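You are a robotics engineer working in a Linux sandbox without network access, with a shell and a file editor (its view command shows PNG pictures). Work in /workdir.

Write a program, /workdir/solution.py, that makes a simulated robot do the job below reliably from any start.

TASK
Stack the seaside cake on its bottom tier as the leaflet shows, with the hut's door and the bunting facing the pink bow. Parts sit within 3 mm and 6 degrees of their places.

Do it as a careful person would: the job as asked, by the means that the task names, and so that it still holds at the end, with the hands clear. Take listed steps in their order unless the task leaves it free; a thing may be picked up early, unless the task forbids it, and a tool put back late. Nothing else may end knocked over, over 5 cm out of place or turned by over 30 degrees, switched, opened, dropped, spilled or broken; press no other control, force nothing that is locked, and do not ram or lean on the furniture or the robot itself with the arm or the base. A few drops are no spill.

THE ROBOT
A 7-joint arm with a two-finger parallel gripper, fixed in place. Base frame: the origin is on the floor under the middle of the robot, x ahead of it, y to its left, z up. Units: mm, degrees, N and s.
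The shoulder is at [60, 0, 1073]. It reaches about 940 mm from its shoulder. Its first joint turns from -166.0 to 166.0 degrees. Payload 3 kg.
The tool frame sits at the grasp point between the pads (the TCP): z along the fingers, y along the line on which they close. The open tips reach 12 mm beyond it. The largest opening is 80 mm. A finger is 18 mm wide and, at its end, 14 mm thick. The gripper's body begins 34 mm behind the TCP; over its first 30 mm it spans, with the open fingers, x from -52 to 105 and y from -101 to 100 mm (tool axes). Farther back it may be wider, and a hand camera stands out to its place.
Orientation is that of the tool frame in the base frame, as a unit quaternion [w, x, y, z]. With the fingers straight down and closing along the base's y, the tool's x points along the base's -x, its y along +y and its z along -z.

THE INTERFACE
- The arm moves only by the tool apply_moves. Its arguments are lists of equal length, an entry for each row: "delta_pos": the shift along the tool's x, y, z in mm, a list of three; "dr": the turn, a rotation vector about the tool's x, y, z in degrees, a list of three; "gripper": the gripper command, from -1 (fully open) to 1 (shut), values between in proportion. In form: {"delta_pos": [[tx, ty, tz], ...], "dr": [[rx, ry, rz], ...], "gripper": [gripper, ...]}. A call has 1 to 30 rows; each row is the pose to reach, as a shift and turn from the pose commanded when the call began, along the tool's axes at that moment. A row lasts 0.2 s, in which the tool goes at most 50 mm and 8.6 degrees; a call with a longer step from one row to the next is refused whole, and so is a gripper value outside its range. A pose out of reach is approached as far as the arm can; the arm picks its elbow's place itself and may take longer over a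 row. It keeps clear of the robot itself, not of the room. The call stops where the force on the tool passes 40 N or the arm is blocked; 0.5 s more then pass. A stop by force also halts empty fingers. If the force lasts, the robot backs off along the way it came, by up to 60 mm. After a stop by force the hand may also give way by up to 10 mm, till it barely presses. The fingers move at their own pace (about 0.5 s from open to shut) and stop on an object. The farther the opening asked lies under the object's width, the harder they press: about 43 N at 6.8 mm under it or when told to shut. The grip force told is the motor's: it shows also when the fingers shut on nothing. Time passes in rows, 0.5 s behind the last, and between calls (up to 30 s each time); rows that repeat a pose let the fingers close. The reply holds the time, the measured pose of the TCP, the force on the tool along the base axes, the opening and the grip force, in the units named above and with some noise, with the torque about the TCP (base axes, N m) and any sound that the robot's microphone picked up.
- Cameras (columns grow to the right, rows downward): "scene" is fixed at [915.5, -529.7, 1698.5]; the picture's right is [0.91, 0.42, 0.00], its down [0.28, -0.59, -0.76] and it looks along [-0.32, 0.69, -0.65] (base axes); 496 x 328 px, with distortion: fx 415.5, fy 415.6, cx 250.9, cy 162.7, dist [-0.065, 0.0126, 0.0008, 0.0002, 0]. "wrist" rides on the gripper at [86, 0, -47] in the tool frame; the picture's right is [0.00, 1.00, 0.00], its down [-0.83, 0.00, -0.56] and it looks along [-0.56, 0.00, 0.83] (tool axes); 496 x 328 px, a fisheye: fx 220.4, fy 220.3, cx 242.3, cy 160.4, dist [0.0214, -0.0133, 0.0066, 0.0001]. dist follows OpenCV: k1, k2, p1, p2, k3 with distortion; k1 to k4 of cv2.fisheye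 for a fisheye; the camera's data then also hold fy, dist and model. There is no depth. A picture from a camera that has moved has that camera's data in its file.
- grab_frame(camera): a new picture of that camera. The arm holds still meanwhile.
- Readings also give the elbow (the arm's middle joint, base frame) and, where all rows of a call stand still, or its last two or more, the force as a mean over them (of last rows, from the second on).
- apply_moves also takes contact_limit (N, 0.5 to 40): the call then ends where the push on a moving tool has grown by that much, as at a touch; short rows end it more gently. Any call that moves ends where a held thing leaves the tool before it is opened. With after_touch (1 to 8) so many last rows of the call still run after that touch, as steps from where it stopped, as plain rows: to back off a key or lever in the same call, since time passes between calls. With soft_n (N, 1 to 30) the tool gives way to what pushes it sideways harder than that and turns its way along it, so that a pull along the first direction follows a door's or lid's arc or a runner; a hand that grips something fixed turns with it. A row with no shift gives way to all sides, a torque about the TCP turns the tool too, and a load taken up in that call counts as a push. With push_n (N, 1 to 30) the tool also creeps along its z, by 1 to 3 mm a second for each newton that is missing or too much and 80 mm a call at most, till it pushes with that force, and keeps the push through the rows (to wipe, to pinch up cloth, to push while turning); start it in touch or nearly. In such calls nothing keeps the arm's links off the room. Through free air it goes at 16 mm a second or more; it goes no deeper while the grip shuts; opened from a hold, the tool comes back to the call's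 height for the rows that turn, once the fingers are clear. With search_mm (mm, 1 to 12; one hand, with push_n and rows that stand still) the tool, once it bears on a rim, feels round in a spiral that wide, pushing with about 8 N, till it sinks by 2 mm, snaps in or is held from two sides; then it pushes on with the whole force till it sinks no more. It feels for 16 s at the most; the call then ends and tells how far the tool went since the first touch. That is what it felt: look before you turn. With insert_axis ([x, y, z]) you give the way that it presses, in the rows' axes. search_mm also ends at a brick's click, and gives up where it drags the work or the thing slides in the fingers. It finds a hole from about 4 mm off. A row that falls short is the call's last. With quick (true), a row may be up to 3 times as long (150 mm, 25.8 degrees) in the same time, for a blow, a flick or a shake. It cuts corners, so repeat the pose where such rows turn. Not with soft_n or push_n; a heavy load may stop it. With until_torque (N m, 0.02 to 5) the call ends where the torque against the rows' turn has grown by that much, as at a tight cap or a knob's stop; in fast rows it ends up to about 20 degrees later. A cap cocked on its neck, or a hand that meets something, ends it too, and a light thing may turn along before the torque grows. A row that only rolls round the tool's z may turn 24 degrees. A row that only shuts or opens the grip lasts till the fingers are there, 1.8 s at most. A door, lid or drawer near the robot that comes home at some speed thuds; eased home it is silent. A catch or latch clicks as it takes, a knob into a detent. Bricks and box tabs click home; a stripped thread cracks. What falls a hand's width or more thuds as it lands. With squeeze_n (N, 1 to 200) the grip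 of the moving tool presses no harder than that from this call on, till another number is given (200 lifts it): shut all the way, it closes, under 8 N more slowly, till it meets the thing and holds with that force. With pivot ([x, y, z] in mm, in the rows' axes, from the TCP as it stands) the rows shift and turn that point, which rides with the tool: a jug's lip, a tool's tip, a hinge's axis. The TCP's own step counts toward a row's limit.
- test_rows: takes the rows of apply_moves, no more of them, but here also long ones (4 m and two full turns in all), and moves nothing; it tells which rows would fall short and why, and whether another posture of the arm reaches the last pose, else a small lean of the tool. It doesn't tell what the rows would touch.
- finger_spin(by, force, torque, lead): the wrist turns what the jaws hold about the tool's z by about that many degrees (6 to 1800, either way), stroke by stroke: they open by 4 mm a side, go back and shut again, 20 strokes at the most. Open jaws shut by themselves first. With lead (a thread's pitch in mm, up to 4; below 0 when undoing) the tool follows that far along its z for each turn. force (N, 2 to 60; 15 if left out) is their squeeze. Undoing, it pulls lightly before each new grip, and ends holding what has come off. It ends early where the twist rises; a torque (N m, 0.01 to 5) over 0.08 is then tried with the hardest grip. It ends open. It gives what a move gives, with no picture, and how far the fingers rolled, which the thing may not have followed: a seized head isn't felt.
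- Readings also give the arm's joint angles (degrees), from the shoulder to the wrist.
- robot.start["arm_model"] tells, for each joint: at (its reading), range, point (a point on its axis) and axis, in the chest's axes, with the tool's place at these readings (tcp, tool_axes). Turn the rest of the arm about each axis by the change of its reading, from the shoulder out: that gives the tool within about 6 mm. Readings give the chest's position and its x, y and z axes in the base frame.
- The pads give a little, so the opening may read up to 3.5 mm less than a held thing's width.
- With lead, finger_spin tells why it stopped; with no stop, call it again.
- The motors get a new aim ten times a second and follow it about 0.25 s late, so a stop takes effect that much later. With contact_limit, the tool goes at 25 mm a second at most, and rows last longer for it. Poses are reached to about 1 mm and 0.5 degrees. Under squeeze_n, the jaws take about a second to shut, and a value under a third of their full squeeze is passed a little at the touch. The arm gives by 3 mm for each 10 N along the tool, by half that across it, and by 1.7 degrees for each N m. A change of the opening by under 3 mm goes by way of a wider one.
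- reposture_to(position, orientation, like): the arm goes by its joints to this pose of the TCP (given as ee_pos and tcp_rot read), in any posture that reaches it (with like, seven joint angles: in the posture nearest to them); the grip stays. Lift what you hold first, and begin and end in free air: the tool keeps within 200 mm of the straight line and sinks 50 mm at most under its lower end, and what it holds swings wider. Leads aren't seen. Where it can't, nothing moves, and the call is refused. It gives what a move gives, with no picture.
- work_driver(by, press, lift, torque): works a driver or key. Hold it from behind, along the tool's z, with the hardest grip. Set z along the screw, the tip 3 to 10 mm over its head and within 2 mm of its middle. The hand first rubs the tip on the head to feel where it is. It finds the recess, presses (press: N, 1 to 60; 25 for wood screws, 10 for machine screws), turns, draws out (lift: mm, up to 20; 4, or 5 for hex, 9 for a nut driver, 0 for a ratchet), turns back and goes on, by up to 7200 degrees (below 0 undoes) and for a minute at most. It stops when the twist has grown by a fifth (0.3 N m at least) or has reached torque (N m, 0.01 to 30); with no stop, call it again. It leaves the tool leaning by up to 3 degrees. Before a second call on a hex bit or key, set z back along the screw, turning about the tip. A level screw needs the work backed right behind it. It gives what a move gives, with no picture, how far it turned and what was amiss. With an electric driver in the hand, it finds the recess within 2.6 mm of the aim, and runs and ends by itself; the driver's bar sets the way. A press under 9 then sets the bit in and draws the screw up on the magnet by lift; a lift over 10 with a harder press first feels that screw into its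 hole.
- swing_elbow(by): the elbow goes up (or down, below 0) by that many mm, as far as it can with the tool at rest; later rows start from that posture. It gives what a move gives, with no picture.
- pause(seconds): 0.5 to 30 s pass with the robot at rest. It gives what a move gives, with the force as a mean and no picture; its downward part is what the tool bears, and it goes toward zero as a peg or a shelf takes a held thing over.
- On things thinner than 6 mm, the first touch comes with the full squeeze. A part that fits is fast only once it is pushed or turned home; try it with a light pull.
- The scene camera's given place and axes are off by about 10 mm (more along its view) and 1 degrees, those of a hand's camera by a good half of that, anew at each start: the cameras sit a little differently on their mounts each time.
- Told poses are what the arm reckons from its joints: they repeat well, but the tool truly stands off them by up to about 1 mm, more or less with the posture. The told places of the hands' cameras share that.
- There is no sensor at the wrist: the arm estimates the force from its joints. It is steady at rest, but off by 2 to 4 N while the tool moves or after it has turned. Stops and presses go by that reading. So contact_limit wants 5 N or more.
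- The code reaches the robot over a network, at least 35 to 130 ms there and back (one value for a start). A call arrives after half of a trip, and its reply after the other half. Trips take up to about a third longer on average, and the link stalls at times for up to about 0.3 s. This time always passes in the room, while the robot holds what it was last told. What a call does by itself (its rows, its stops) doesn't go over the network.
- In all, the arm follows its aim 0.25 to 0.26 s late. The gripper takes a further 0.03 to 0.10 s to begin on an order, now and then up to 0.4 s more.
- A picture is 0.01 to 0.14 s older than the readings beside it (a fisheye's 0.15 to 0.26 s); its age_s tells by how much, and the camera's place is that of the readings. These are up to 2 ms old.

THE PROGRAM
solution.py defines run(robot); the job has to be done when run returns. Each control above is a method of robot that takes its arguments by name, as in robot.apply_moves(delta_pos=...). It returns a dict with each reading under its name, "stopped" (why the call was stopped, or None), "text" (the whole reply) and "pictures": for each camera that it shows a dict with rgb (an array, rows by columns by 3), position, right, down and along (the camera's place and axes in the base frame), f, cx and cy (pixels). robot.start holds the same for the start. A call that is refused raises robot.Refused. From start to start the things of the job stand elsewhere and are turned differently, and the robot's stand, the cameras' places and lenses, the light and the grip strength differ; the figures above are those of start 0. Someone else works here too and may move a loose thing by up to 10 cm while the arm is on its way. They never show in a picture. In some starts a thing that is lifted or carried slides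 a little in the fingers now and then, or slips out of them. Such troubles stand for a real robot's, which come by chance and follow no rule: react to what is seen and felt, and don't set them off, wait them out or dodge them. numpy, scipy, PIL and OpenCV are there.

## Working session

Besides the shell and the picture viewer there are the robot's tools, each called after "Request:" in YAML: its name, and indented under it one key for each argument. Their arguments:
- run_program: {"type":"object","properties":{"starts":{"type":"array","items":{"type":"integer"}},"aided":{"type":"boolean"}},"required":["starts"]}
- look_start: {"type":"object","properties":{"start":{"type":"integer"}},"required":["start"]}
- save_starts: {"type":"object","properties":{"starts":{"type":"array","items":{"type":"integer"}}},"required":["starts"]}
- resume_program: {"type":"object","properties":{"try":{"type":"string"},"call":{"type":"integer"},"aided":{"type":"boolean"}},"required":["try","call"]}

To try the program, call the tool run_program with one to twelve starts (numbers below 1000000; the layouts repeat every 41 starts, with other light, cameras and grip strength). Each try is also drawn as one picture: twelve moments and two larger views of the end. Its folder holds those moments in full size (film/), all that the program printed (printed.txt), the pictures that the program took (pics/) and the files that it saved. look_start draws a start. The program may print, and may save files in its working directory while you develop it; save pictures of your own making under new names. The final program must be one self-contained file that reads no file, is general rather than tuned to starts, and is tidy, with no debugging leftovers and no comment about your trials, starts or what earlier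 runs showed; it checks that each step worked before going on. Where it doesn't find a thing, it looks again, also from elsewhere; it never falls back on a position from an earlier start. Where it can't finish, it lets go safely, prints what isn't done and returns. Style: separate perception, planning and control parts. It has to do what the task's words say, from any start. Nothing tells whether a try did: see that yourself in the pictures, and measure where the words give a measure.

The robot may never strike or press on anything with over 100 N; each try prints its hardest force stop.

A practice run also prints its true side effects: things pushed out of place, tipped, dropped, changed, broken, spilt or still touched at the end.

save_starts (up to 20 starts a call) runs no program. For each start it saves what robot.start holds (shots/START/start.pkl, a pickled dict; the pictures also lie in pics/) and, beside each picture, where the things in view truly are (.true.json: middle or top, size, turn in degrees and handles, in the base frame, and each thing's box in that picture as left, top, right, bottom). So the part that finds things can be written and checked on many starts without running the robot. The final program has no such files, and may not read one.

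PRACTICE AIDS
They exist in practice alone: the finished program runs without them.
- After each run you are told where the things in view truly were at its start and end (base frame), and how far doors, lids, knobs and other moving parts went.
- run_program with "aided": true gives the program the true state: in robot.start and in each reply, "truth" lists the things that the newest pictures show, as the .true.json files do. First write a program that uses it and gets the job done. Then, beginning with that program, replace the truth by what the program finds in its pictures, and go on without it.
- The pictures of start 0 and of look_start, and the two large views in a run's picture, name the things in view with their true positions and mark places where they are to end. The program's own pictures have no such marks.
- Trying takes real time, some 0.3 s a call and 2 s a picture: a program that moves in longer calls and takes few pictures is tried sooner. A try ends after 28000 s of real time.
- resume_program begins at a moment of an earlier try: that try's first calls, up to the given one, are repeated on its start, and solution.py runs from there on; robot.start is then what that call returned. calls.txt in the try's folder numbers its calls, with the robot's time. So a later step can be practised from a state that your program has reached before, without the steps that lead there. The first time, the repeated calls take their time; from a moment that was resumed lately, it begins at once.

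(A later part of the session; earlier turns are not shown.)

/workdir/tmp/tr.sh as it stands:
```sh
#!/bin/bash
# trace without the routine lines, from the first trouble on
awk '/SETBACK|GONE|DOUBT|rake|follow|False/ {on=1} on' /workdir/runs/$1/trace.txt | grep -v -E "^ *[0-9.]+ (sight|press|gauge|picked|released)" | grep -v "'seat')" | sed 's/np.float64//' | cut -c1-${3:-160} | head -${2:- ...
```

```bash
cd /workdir; grep -A26 "transfer separator" runs/038_start320/trace.txt | head -30 | sed 's/np.float64//' | cut -c1-175; echo; grep -n "separator plate" runs/038_start340/trace.txt | sed 's/np.float64//' | cut -c1-175 | head -14; echo; tmp/tr.sh 038_start329 12; echo; tmp/tr.sh 038_start339 8
```

```text
 476.1 transfer separator plate ((0.0), 12, 'lean 0/0', 'seat') 5.4s
 498.4 picked separator plate v 51 w 11.8
 504.8 sight 52 hand [-0.8 -0.1  0.5 -0.2  0.1  0. ] 0.70 base [ 0.  0.  0. -0.] 0.68 w 11.8 ERR [ 0.6 -0.5 -0.3] y0 t0
 507.2 sight 53 hand [-0.  -0.  -0.3  0.   0.   0. ] 0.70 base [ 0.  0.  0. -0.] 0.70 w 11.8 ERR [-0.1  0.1 -0.5] y0 t0
 511.1 press 12 6 False went 11.5 side [0.  0.3] [1.5, -1.5, -1.6]
 516.5 press 12 6 False went 11.4 side [0.1 0.7] [-2.6, 3.0, -0.9]
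 520.5 press 12 6 True went 6.0 side [0.  0.3] [-0.7, -0.6, -0.6]
 534.2 press 17 12 False went 12.9 side [-0.2  0. ] [-1.9, -2.2, 1.3]
 538.8 released separator plate v 54 [ 0.6  0.4 -0.1 -0.  -0.  44.8] 0.68 ERR [0.3 0.5 1. ] y-0 t0
 552.8 locate top tier [55, 56] True p[803.3 414.1 740.4] y-147.7 t0.0 0.81 ERR [-0.7  0.1  0.4] y0 t0 11.8s
 552.8 transfer top tier ((3.2), 21.5, 'lean 24/24', 'seat') 2.8s
 579.4 picked top tier v 57 w 21.7
 591.2 SETBACK the separator plate isn't where it was v 58
 608.0 SETBACK the separator plate isn't where it was v 61
 624.8 SETBACK the separator plate isn't where it was v 64
 641.5 SETBACK the separator plate isn't where it was v 67
 658.2 SETBACK the separator plate isn't where it was v 70
 670.2 sight 71 hand [ 0.6 -0.1  0.7 -0.1  0.7 -0.2] 0.78 w 21.7 ERR [ 0.  -0.  -0.1] y0 t0
 672.6 sight 72 hand [-0.  -0.4 -0.3  0.   0.  -0. ] 0.78 w 21.7 ERR [ 0.2  0.3 -0.5] y0 t0
 677.3 press 8.1 12 False went 4.3 side [ 0.5 -0.2] [1.0, 0.4, -1.4]
 681.0 place False True

9:  11.3 locate separator plate [0, 1, 2] True p[212.3 816.2 741.5] y-144.9 t0.0 0.77 ERR [4.3 1.2 2. ] y0 t0 7.6s
59: 409.9 locate separator plate [44, 45] True p[208.9 815.4 741.9] y147.7 t0.1 0.70 ERR [0.9 0.4 2.4] y0 t0 5.0s
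60: 409.9 transfer separator plate ((2.3), 12, 'lean 18/18', 'seat') 4.4s
61: 425.8 SETBACK the separator plate isn't where it was v 46
62: 454.9 locate separator plate [49, 50] True p[178.6 882.  741.9] y72.0 t0.1 0.71 ERR [0.6 1.  2.4] y0 t0 1.4s
63: 454.9 transfer separator plate None 0.7s
64: 454.9 rake separator plate ('p[ 90.8 860.9 760.3] y-75.0 t150.0', array([26., -7.,  0.])) 93.3s
65: 512.8 locate separator plate [51, 52] True p[197.6 886.1 741.9] y76.7 t0.1 0.68 ERR [0.6 0.  2.4] y-0 t0 1.5s
66: 512.8 transfer separator plate None 1.1s
67: 512.8 rake separator plate ('p[264.1 823.6 761.5] y45.0 t135.0', array([-26.,   7.,   0.])) 107.0s
68: 576.3 locate separator plate [53, 54] True p[185.2 897.6 741.7] y71.9 t0.1 0.67 ERR [1.2 0.6 2.2] y-0 t0 2.7s
69: 576.3 transfer separator plate None 1.2s
70: 576.3 rake separator plate ('p[233.3 820.  761.4] y120.0 t135.0', array([-23.,  13.,   0.])) 99.8s
71: 639.2 locate separator plate [55, 56] True p[180.  909.5 741.8] y-159.5 t0.1 0.67 ERR [1.  0.5 2.3] y1 t0 2.4s

 125.1 locate beach ball [14, 15] True p[735.7 -35.7 741.2] y-17.4 t0.0 0.84 ERR [-0.3  0.3  1.7] y-0 t0 1.6s
 169.8 posture True [ 55.  -2.   0. 146.   0.  36.  48.] [ 37.  -2.  18. 146.   1.  36.  47.] None
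 175.7 locate cake pillar [20, 21] True p[353.2 372.4 744.5] y-43.2 t0.2 0.80 ERR [-0.6  0.5  1.2] y2 t0 1.0s
 231.8 locate cake pillar [26, 27] True p[308.  417.6 744.9] y-43.3 t0.2 0.77 ERR [0.1 0.7 1.7] y2 t0 0.8s
 294.7 locate cake pillar [32, 33] True p[398.7 417.7 744.3] y-46.8 t0.2 0.78 ERR [-0.2  0.8  1.1] y-2 t0 0.5s
 352.0 locate cake pillar [38, 39] True p[353.3 463.2 744.5] y-44.6 t0.1 0.78 ERR [-0.6  1.2  1.3] y0 t0 0.5s
 405.9 locate separator plate [44, 45] True p[490.6 564.2 741.2] y5.1 t0.0 0.75 ERR [-0.4  0.2  1.7] y0 t0 1.6s
 426.5    follow stopped in row 6: the held thing left the tool; the commanded pose is  {} [490.3, 564.2, 813.0] w 0.0
 426.5 SETBACK the separator plate slipped out of the fingers v 46
 437.4 locate separator plate [47, 48] True p[491.5 565.6 741.3] y-175.3 t0.0 0.77 ERR [0.5 0.6 1.8] y-0 t0 4.9s
 451.0 locate separator plate [49, 50] True p[491.  565.4 741.2] y27.2 t0.0 0.76 ERR [0.  0.4 1.7] y-0 t0 5.6s
 515.9 locate top tier [55, 56] True p[908.2 234.4 741.2] y-134.0 t0.0 0.86 ERR [0.2 0.4 1.2] y-0 t0 10.8s

 136.9 GONE beach ball [15, 16] ERR [ 56.4 -40.9   1.9] y6 t180
 136.9 locate beach ball [15, 16] True p[845.9 350.9 782.6] y27.1 t145.4 0.49 ERR [151.5 327.5   2.1] y-6 t180 2.2s
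 136.9 SETBACK the beach ball isn't where it was v 16
 162.9 GONE beach ball [19, 20] ERR [151.5 327.5   2.1] y-6 t180
 162.9 locate beach ball [19, 20] False None False  3.9s
 179.5 locate beach ball [21, 22, 23] True p[706.4  21.9 784.5] y110.9 t171.7 0.62 ERR [1.4 0.8 0.3] y3 t180 3.0s
 179.5 SETBACK the beach ball isn't where it was v 23
 205.1 locate beach ball [26, 27] True p[706.5  17.8 785.8] y108.2 t179.6 0.78 ERR [ 0.7 -0.1  1.3] y0 t180 3.0s
```

```bash
cd /workdir; ls; wc -l src/*.py; cat mk.sh; ls runs | tail -20
```

```text
mk.sh
pics
runs
shots
solution.py
src
start0
tmp
    91 src/a_geom.py
   142 src/b_shapes.py
   192 src/c_things.py
   184 src/d_view.py
   368 src/e_search.py
   498 src/f_plan.py
   109 src/g_arm.py
   426 src/h_job.py
  2010 total
#!/bin/bash
cd /workdir; if [ "$1" = final ]; then cat src/[a-z]_*.py > solution.py; else cat src/[a-z]_*.py tmp/dbg.py $@ > solution.py; fi
cd /tmp && python3 -c "exec(open('/workdir/solution.py').read())" && wc -l /workdir/solution.py
035_start318
035_start319
036_start322
036_start323
036_start324
036_start325
036_start328
036_start332
036_start333
036_start334
037_start322
037_start324
038_start320
038_start321
038_start326
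038_start329
038_start330
038_start331
038_start339
038_start340
```

```bash
cd /workdir; cat src/h_job.py
```

```text
# ----------------------------------------------------------------------------
# Control: travelling and looking
# ----------------------------------------------------------------------------

class Pilot:
    """Takes the hand, and what it holds, from place to place, and keeps the scene up to date."""
    STOCK = [TOP_TIER, FOAM, RACK, PILLAR, PILLAR, PILLAR, PILLAR, PLATE, LEAFLET, ARCH, HUT, BALL]
    # Overviews: azimuth from the tier's, distance and height from the shoulder, and lean.
    SWEEPS = [[(-28, 420, 60, 0), (0, 420, 70, 12), (28, 420, 60, -8)],
              [(42, 600, 10, -6), (14, 640, 20, -6), (-14, 640, 20, -6), (-42, 600, 10, -6)],
              [(-45, 480, -90, 0), (-22, 480, -90, 0), (0, 400, -60, -10), (22, 480, -90, 0), (45, 480, -90, 0)]]
    # Looks at the tier that tell how the camera sits: azimuth from the tier's, lean, distance.
    GAUGING = [(95, 0, 200), (45, -24, 230), (0, 18, 220), (-45, -24, 280), (-95, 0, 200)]

    def __init__(self, robot):
        self.arm, self.planner, self.optics = Arm(robot), Planner(robot.start), Optics()
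        self.shoulder = self.planner.kinematics.shoulder
        self.first_view = View(robot.start["pictures"]["wrist"], self.arm.pose, self.arm.opening, self.optics)
        self.scene, self.held, self.in_hand = None, None, None

    def azimuth(self, point):
        return heading(point - self.shoulder)

    def relief(self):
        """What the hand must stay above; until the table has been seen, that is all below the shoulder."""
        if self.scene is None or any(thing.pose is None for thing in self.scene.all(LEAFLET)):
            return Relief(self.shoulder[2] - 60, [])
        return self.scene.relief(self.held)

    def check_hold(self):
        """Keeps a held part's pose up to date, and notices when it has left the fingers."""
        if self.held:
            self.held.pose = self.arm.pose @ self.in_hand
            if self.arm.empty:
                lost, self.held = self.held, None
                lost.pose = None
                raise Setback(f"the {lost.kind.name} slipped out of the fingers")

    def slide(self, target, step, settle=0, **options):
        arrived = self.arm.slide(target, step, settle, **options)
        self.check_hold()
        if not arrived:
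            raise Setback(f"the arm was stopped: {self.arm.stopped}")

    def travel(self, target):
        arm, kinematics = self.arm, self.planner.kinematics
        (start,), _ = kinematics.solve(arm.aim[None], arm.joints[None])
        (goal,), _ = kinematics.solve(target[None])
        load = carry(self.in_hand, self.held.kind.shape.skin) if self.held else None
        way = self.planner.route(start, goal, self.relief(), arm.opening, load)
        if way is None:
            raise Setback("there is no clear way for the arm")
        arm.follow([*kinematics.forward(way)[0][2:-1:2], target])
        self.check_hold()
        arrived = not arm.stopped and arm.take_posture(target, goal)
        self.check_hold()
        if not arrived:
            raise Setback(f"the arm didn't arrive: {arm.stopped}")

    def unhook(self):
        for postures in self.planner.way_round_mast(self.arm.joints):
            poses = self.planner.kinematics.forward(postures)[0]
            if not (self.arm.follow(poses[1:]) and self.arm.take_posture(poses[-1], postures[-1])):
                raise Setback("the arm didn't get round the mast")

    def snap(self):
        self.slide(self.arm.aim, 1)
        return View(self.arm.picture(), self.arm.pose, self.arm.opening, self.optics)

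    def visit(self, poses):
        """A view from each of the poses that there is, beginning at the nearer end."""
        poses, views = [pose for pose in poses if pose is not None], []
        ways = [np.linalg.norm(difference(self.arm.aim, pose) * (1, 1, 1, 5, 5, 5)) for pose in poses]
        for pose in poses if ways[:1] <= ways[-1:] else poses[::-1]:
            self.travel(pose)
            views.append(self.snap())
        return views

    def overviews(self, azimuth, stations):
        relief = self.relief()
        return self.visit([self.planner.overview(azimuth + aside, *rest, relief) for aside, *rest in stations])

    def close_views(self, target, wishes, ignoring=None):
        mount, relief = inverse(self.first_view.tool) @ self.first_view.pose, self.relief()
        sight = relief if ignoring is None else self.scene.relief(ignoring)
        azimuth = self.azimuth(target)
        return self.visit([self.planner.close_view(mount, target, (azimuth + aside, *rest), relief, sight)
                           for aside, *rest in wishes])

    def first_sight_of_tier(self):
        pose, start = tier_from_holes(self.first_view), self.azimuth(self.arm.aim[:3, 3])
        for aside, reach in itertools.product((0, 40, -40, 80, -80), (420, 560)):
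            if pose is None:
                pose = next(map(tier_from_holes, self.overviews(start + aside, [(0, reach, 60, 0)])), None)
        if pose is None:
            raise Setback("the bottom tier is nowhere to be seen")
        return pose

    def gauge(self, views):
        """Learns the camera's seat and colour cast from views of the bare tier; returns the tier's pose."""
        pairs = [(view, pose) for view in views if (pose := tier_from_holes(view)) is not None]
        if len(pairs) < 3:
            raise Setback("the bottom tier wasn't seen well enough")
        views, sightings = zip(*pairs)
        self.optics.cast = colour_cast(views, sightings)
        pose, scatter = calibrate(views, sightings)
        if scatter > 1:
            raise Setback("the views of the bottom tier disagree")
        return tier_front(views, pose)

    def survey(self):
        """Finds the tier, the table and everything on it, and gauges the camera."""
        self.scene = None
        self.unhook()
        views = self.overviews(self.azimuth(self.first_sight_of_tier()[:3, 3]), self.SWEEPS[0])
        tier = self.gauge(views)
        scene = self.scene = Scene(tier, table_outline(views, tier))
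        scene.things += [Thing(kind) for kind in self.STOCK]
        self.find_missing(views, needed=[LEAFLET])
        close = self.close_views(tier[:3, 3] + TIER_TOP * Z, self.GAUGING)
        better = self.gauge(close + views)
        scene.table = better[2, 3]
        for thing in scene.present():
            thing.pose = shift(*(better - tier)[:3, 3]) @ thing.pose
        scene.tier.pose = better
        for thing in scene.present(scene.tier):
            thing.pose = scene.refined(thing, views + close, thing.pose)
            if scene.support(thing, views + close) < 0.65:
                scene.locate(thing, views + close)
        self.find_missing(views + close)

    def find_missing(self, views=(), needed=PARTS):
        """Looks in the views for things whose place isn't known, and from elsewhere for those of the needed kinds."""
        scene, sweeps = self.scene, iter(self.SWEEPS)
        while True:
            for thing in scene.things:
                if thing.pose is None and views:
                    scene.locate(thing, views)
            missing = [thing.kind.name for thing in scene.things if thing.pose is None and thing.kind in needed]
            if not missing:
                return
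            stations = next(sweeps, None)
            if stations is None:
                raise Setback(f"the {missing[0]} is nowhere to be seen")
            views = self.overviews(self.azimuth(scene.tier.middle), stations)

    def watch(self, things, views):
        """Looks anew for those of the things that the views show to have been moved."""
        moved = [thing for thing in things if thing.pose is not None and self.scene.gone_from(thing, views)]
        for thing in moved:
            thing.pose = None
        if moved:
            self.find_missing(views)
            raise Setback(f"the {moved[0].kind.name} isn't where it was")

    def inspect(self, thing, loose):
        """Measures a thing's pose from two sides, with an eye on the other loose things."""
        distance = 150 + thing.kind.shape.radius
        views = self.close_views(thing.middle, [(aside, 0, distance) for aside in (45, -45)], thing)
        self.watch(loose, views)
        if not views or not self.scene.locate(thing, views):
            thing.pose = None
            raise Setback(f"the {thing.kind.name} isn't where it was")


# ----------------------------------------------------------------------------
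# Control: the job
# ----------------------------------------------------------------------------

class Builder:
    ROUNDS, PATIENCE = 40, 5
    # Sideways offsets in the tool's axes for one try after another at a close fit.
    PECKS = [(0, 0), (0, 0), (0.8, 0), (-0.8, 0), (0, 0.7), (0, -0.7), (1.6, 0), (-1.6, 0),
             (0.9, 0.9), (-0.9, -0.9), (0.9, -0.9), (-0.9, 0.9), (2.4, 0), (-2.4, 0)]

    def __init__(self, robot):
        self.pilot = Pilot(robot)
        self.arm, self.planner = self.pilot.arm, self.pilot.planner
        self.seats, self.places = [], []
        self.turns, self.pressed_home = Counter(), set()

    @property
    def scene(self):
        return self.pilot.scene

    def loose(self):
        placed = [seat.filled for seat in self.seats]
        return [thing for thing in self.scene.things if thing.kind not in (TIER, LEAFLET) and thing not in placed]

    def riders(self, base):
        return [seat.filled for seat in self.seats if seat.filled and seat.pose[2, 3] > base.pose[2, 3] + 5]

    def build(self):
        """Works through the leaflet; returns the names of the parts that aren't in their places."""
        setbacks, unsure = Counter(), False
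        for _ in range(self.ROUNDS):
            try:
                if not self.seats:
                    self.pilot.survey()
                    self.seats = recipe(self.scene)
                elif unsure or not self.open_seats():
                    self.review()
                    if not self.open_seats():
                        break
                else:
                    self.fill(self.open_seats())
                unsure = False
            except Setback as setback:
                print(f"Setback: {setback}.")
                setbacks[str(setback)] += 1
                unsure = not unsure
                if setbacks[str(setback)] == self.PATIENCE:
                    break
        self.stand_down()
        return [seat.kind.name for seat in self.seats if not seat.filled] if self.seats else ["whole cake"]

    def open_seats(self):
        """The seats of the leaflet's first step that isn't done."""
        seats = [seat for seat in self.seats if not seat.filled]
        return [seat for seat in seats if seat.kind is seats[0].kind]

    def review(self):
        """Looks the cake over from two sides; what no longer seems to sit in its place counts as loose again."""
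        pilot, scene = self.pilot, self.scene
        filled = [seat for seat in self.seats if seat.filled]
        if not pilot.held:
            self.arm.set_jaws(self.arm.WIDEST)
        height = max([TIER_TOP] + [seat.pose[2, 3] - scene.table for seat in filled])
        views = pilot.close_views(scene.tier.pose[:3, 3] + height * Z, [(aside, 6, 300) for aside in (40, -40)])
        scene.remeasure(scene.tier, self.riders(scene.tier), views)
        if scene.in_doubt(scene.tier, views) and not scene.follow_tier(self.riders(scene.tier), views):
            raise Setback("the bottom tier isn't where it was")
        for seat in filled:
            if not pilot.held and scene.in_doubt(seat.filled, views):
                print(f"The {seat.kind.name} seems to have left its place.")
                seat.filled = None
        pilot.find_missing(views, needed=())

    def stand_down(self):
        """Puts down what is still held and takes the hand well clear."""
        pilot, arm = self.pilot, self.arm
        with suppress(Setback):
            if pilot.held:
                any(map(self.place, self.places[1:]))
        with suppress(Setback):
            if pilot.held:
                arm.press(arm.aim[2, 3] - self.scene.table, 8)
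                self.let_go()
            if self.scene:
                pilot.overviews(pilot.azimuth(self.scene.tier.middle), [(-30, 380, 110, 0)])

    def next_part(self, kind):
        """The loose part to take next: one that has strayed, else the nearest; one that gives trouble has to wait."""
        def order(thing):
            tidy = thing.tilt < 10 and thing.pose[2, 3] < self.scene.table + 10
            return self.turns[thing] // 3, tidy, np.linalg.norm(thing.middle - self.pilot.shoulder)

        thing = min((thing for thing in self.loose() if thing.kind is kind), key=order)
        self.turns[thing] += 1
        return thing

    def fill(self, seats):
        """Brings a part to one of these seats, or to a rest if it has to be gripped anew first."""
        pilot, scene, kind = self.pilot, self.scene, seats[0].kind
        if not pilot.held:
            self.arm.set_jaws(self.arm.WIDEST)
            pilot.find_missing()
            thing = self.next_part(kind)
            pilot.inspect(thing, self.loose())
            for seat in seats:  # whether the plate's hidden pegs are in can't be seen, only felt
                if seat.holds(thing) and (kind is not PLATE or thing in self.pressed_home):
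                    seat.filled = thing
                    return
            grip, self.places = self.planner.transfer(scene, thing, seats)
            if grip is None:
                return self.rake(thing)
            self.pick(thing, grip)
        if not self.place(self.places[0]):
            put_down = any(map(self.place, self.places[1:]))
            raise Setback(f"the {kind.name} {'had to be put back' if put_down else 'cannot be put down as it is held'}")

    def rake(self, thing):
        """Shoves a part that can't be gripped where it is into the open."""
        pilot, arm = self.pilot, self.arm
        plan = self.planner.rake(self.scene, thing)
        if plan is None:
            raise Setback(f"there is no way to take hold of the {thing.kind.name}")
        start, stroke = plan
        arm.set_jaws(0)
        pilot.travel(shift(z=45) @ start)
        pilot.slide(start, 5, contact_limit=8)
        if thing.flat and arm.press(8, 9):
            pilot.slide(shift(z=1.5) @ arm.aim, 1)
        arm.slide(shift(*stroke) @ arm.aim, 4, contact_limit=9)
        arm.slide(shift(*-6 * unit(stroke)) @ arm.aim, 4)
        thing.pose = shift(*(arm.aim - start)[:2, 3]) @ thing.pose
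        pilot.slide(shift(z=45) @ arm.aim, 8)

    def pick(self, thing, grip):
        pilot, arm, scene = self.pilot, self.arm, self.scene
        pilot.travel(thing.pose @ grip.pose @ shift(z=-Planner.APPROACH))
        arm.set_jaws(jaw_room(grip.width))
        views = [pilot.snap()]
        pilot.watch(self.loose(), views)
        pose = scene.fitted(thing, views, (1, 1, 0.3, 0.3, 0.3, 0.5))
        if scene.support(thing, views, pose) < 0.45 or np.linalg.norm((pose - thing.pose)[:3, 3]) > 3:
            raise Setback(f"the {thing.kind.name} isn't where it was")
        thing.pose, above = pose, arm.aim
        planned = pose @ grip.pose
        try:
            pilot.slide(planned, 5, 1, contact_limit=8)
            if thing.flat:
                propped = scene.relief(thing).gaps(carry(planned, finger_points(grip.width + 4))).min() > 7
                arm.press(3 if propped else 9, 9)
            arm.set_jaws(0)
            if arm.empty or abs(arm.opening - grip.width) > 5:
                raise Setback(f"the fingers didn't close on the {thing.kind.name}")
        except Setback:
            arm.set_jaws(jaw_room(grip.width))
            arm.slide(above, 12)
            raise
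        pilot.held = thing
        self.pressed_home.discard(thing)
        pilot.in_hand = nudge(difference(arm.pose, planned) * (1, 0, 1, 0, 1, 0)) @ inverse(grip.pose)
        pilot.slide(shift(z=40) @ arm.aim, 8)

    def sight(self, seat):
        """Measures the held part and its base in one picture."""
        pilot, scene, thing = self.pilot, self.scene, self.pilot.held
        view = pilot.snap()
        thing.pose = scene.in_fingers(thing, view)
        pilot.in_hand = inverse(view.tool) @ thing.pose
        if seat.base and thing.kind is not PLATE:
            scene.remeasure(seat.base, self.riders(seat.base), [view])
            bases = [base for base in (seat.base, scene.tier) if scene.shown(base, [view]) > 40]
            if bases and all(scene.support(base, [view]) < 0.35 for base in bases):
                raise Setback(f"the {seat.base.kind.name} isn't where it was")

    def feel_for_pegs(self, goal):
        """Turns the plate's goal so that its hidden pegs meet the pillars.

        Half a scallop from the right turn the pegs land on the pillars' rims; farther off they pass them by.
        """
        def lands(angle):
            tool = goal @ turn(Z, angle * PLATE.period) @ inverse(self.pilot.in_hand)
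            self.pilot.slide(shift(z=PLATE.peg + 6) @ tool, 6)
            landed = self.arm.press(PLATE.peg + 3, 6)
            self.pilot.slide(shift(z=PLATE.peg + 6) @ tool, 6)
            return landed

        scallops = {(True, True): 0, (True, False): -1, (False, True): 1, (False, False): 2}[lands(-0.5), lands(0.5)]
        if scallops and not lands(1.5 * np.sign(scallops)):
            raise Setback("the plate's pegs weren't felt on the pillars")
        return goal @ turn(Z, scallops * PLATE.period)

    def place(self, seats):
        """Lowers the held part into one of the seats and lets go; tells whether that could be done."""
        pilot, arm, thing = self.pilot, self.arm, self.pilot.held
        kind = thing.kind
        (cost, seat, goal), = self.planner.placings(inverse(pilot.in_hand)[None], seats, pilot.relief(), arm.opening)
        if not np.isfinite(cost):
            return False
        spin, depth = inverse(seat.pose) @ goal, seat.depth

        def tool_for(height, aside=(0, 0)):
            tool = shift(z=depth + height) @ seat.pose @ spin @ inverse(pilot.in_hand)
            return shift(*(aside[0] * np.cross(tool[:3, 1], -Z) + aside[1] * tool[:3, 1])) @ tool

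        def look_from(height, aside=(0, 0)):
            pilot.slide(tool_for(height, aside), 6)
            self.sight(seat)
            if not room_to_let_go(tool_for(leeway(seat) - depth), pilot.relief(), arm.opening):
                pilot.slide(shift(z=20) @ arm.aim, 6)
                raise Setback(f"the {kind.name} has shifted in the fingers")

        pilot.travel(tool_for(28))
        look_from(28)
        for attempt, peck in enumerate(self.PECKS):
            look_from(10, (0, 8 * (kind is ARCH)))
            if kind is PLATE and seat.base and attempt == 0:
                spin = inverse(seat.pose) @ self.feel_for_pegs(seat.pose @ spin)
            pilot.slide(tool_for(7, peck), 5)
            arm.line_up(tool_for(3, peck), pilot.in_hand[:3, 3], 0.3 if depth else 2)
            pilot.check_hold()
            arm.press(depth + 8, 12 if depth and kind is not ARCH else 8)
            pilot.check_hold()
            if thing.pose[2, 3] - seat.pose[2, 3] < (2.5 if depth else 5):
                if kind is ARCH and seat.base:
                    self.lean_inwards(seat)
                self.let_go()
                if seat.base:
                    self.pressed_home.add(thing)
                    self.confirm(thing, seat, seat.pose @ spin)
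                return True
            pilot.slide(shift(z=seat.pose[2, 3] + depth + 8 - thing.pose[2, 3]) @ arm.aim, 5)
        return False

    def lean_inwards(self, seat):
        """The arch tips to one side in its holes; this picks the side that is towards the cake's middle."""
        aside = (inverse(seat.pose) @ seat.tier.pose)[1, 3]
        lean = turn(X, np.clip(-2 * aside, -ARCH_PLAY / 2, ARCH_PLAY / 2))
        self.pilot.slide(seat.pose @ lean @ inverse(seat.pose) @ self.arm.aim, 2)

    def let_go(self):
        self.arm.set_jaws(self.arm.opening + 12)
        self.pilot.held = None
        self.pilot.slide(shift(z=3) @ self.arm.aim, 3)
        self.pilot.slide(self.arm.aim @ shift(z=-47), 8)

    def confirm(self, thing, seat, expected):
        """Looks whether the part that was let go sits in its seat."""
        views = [self.pilot.snap()]
        if thing.kind is ARCH:
            expected = self.scene.leant(thing, views, expected)
        tilt = 1 if thing.kind is ARCH else 0.05
        thing.pose = self.scene.fitted(thing, views, (1, 1, 0.05, tilt, 0.05, 2), expected, frame=seat.pose)
        if self.scene.support(thing, views) < 0.45 or not seat.holds(thing):
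            raise Setback(f"the {thing.kind.name} doesn't sit in its place")
        seat.filled = thing


def run(robot):
    undone = Builder(robot).build()
    print(f"Not done: {', '.join(undone)}." if undone else "The cake is stacked.")
```

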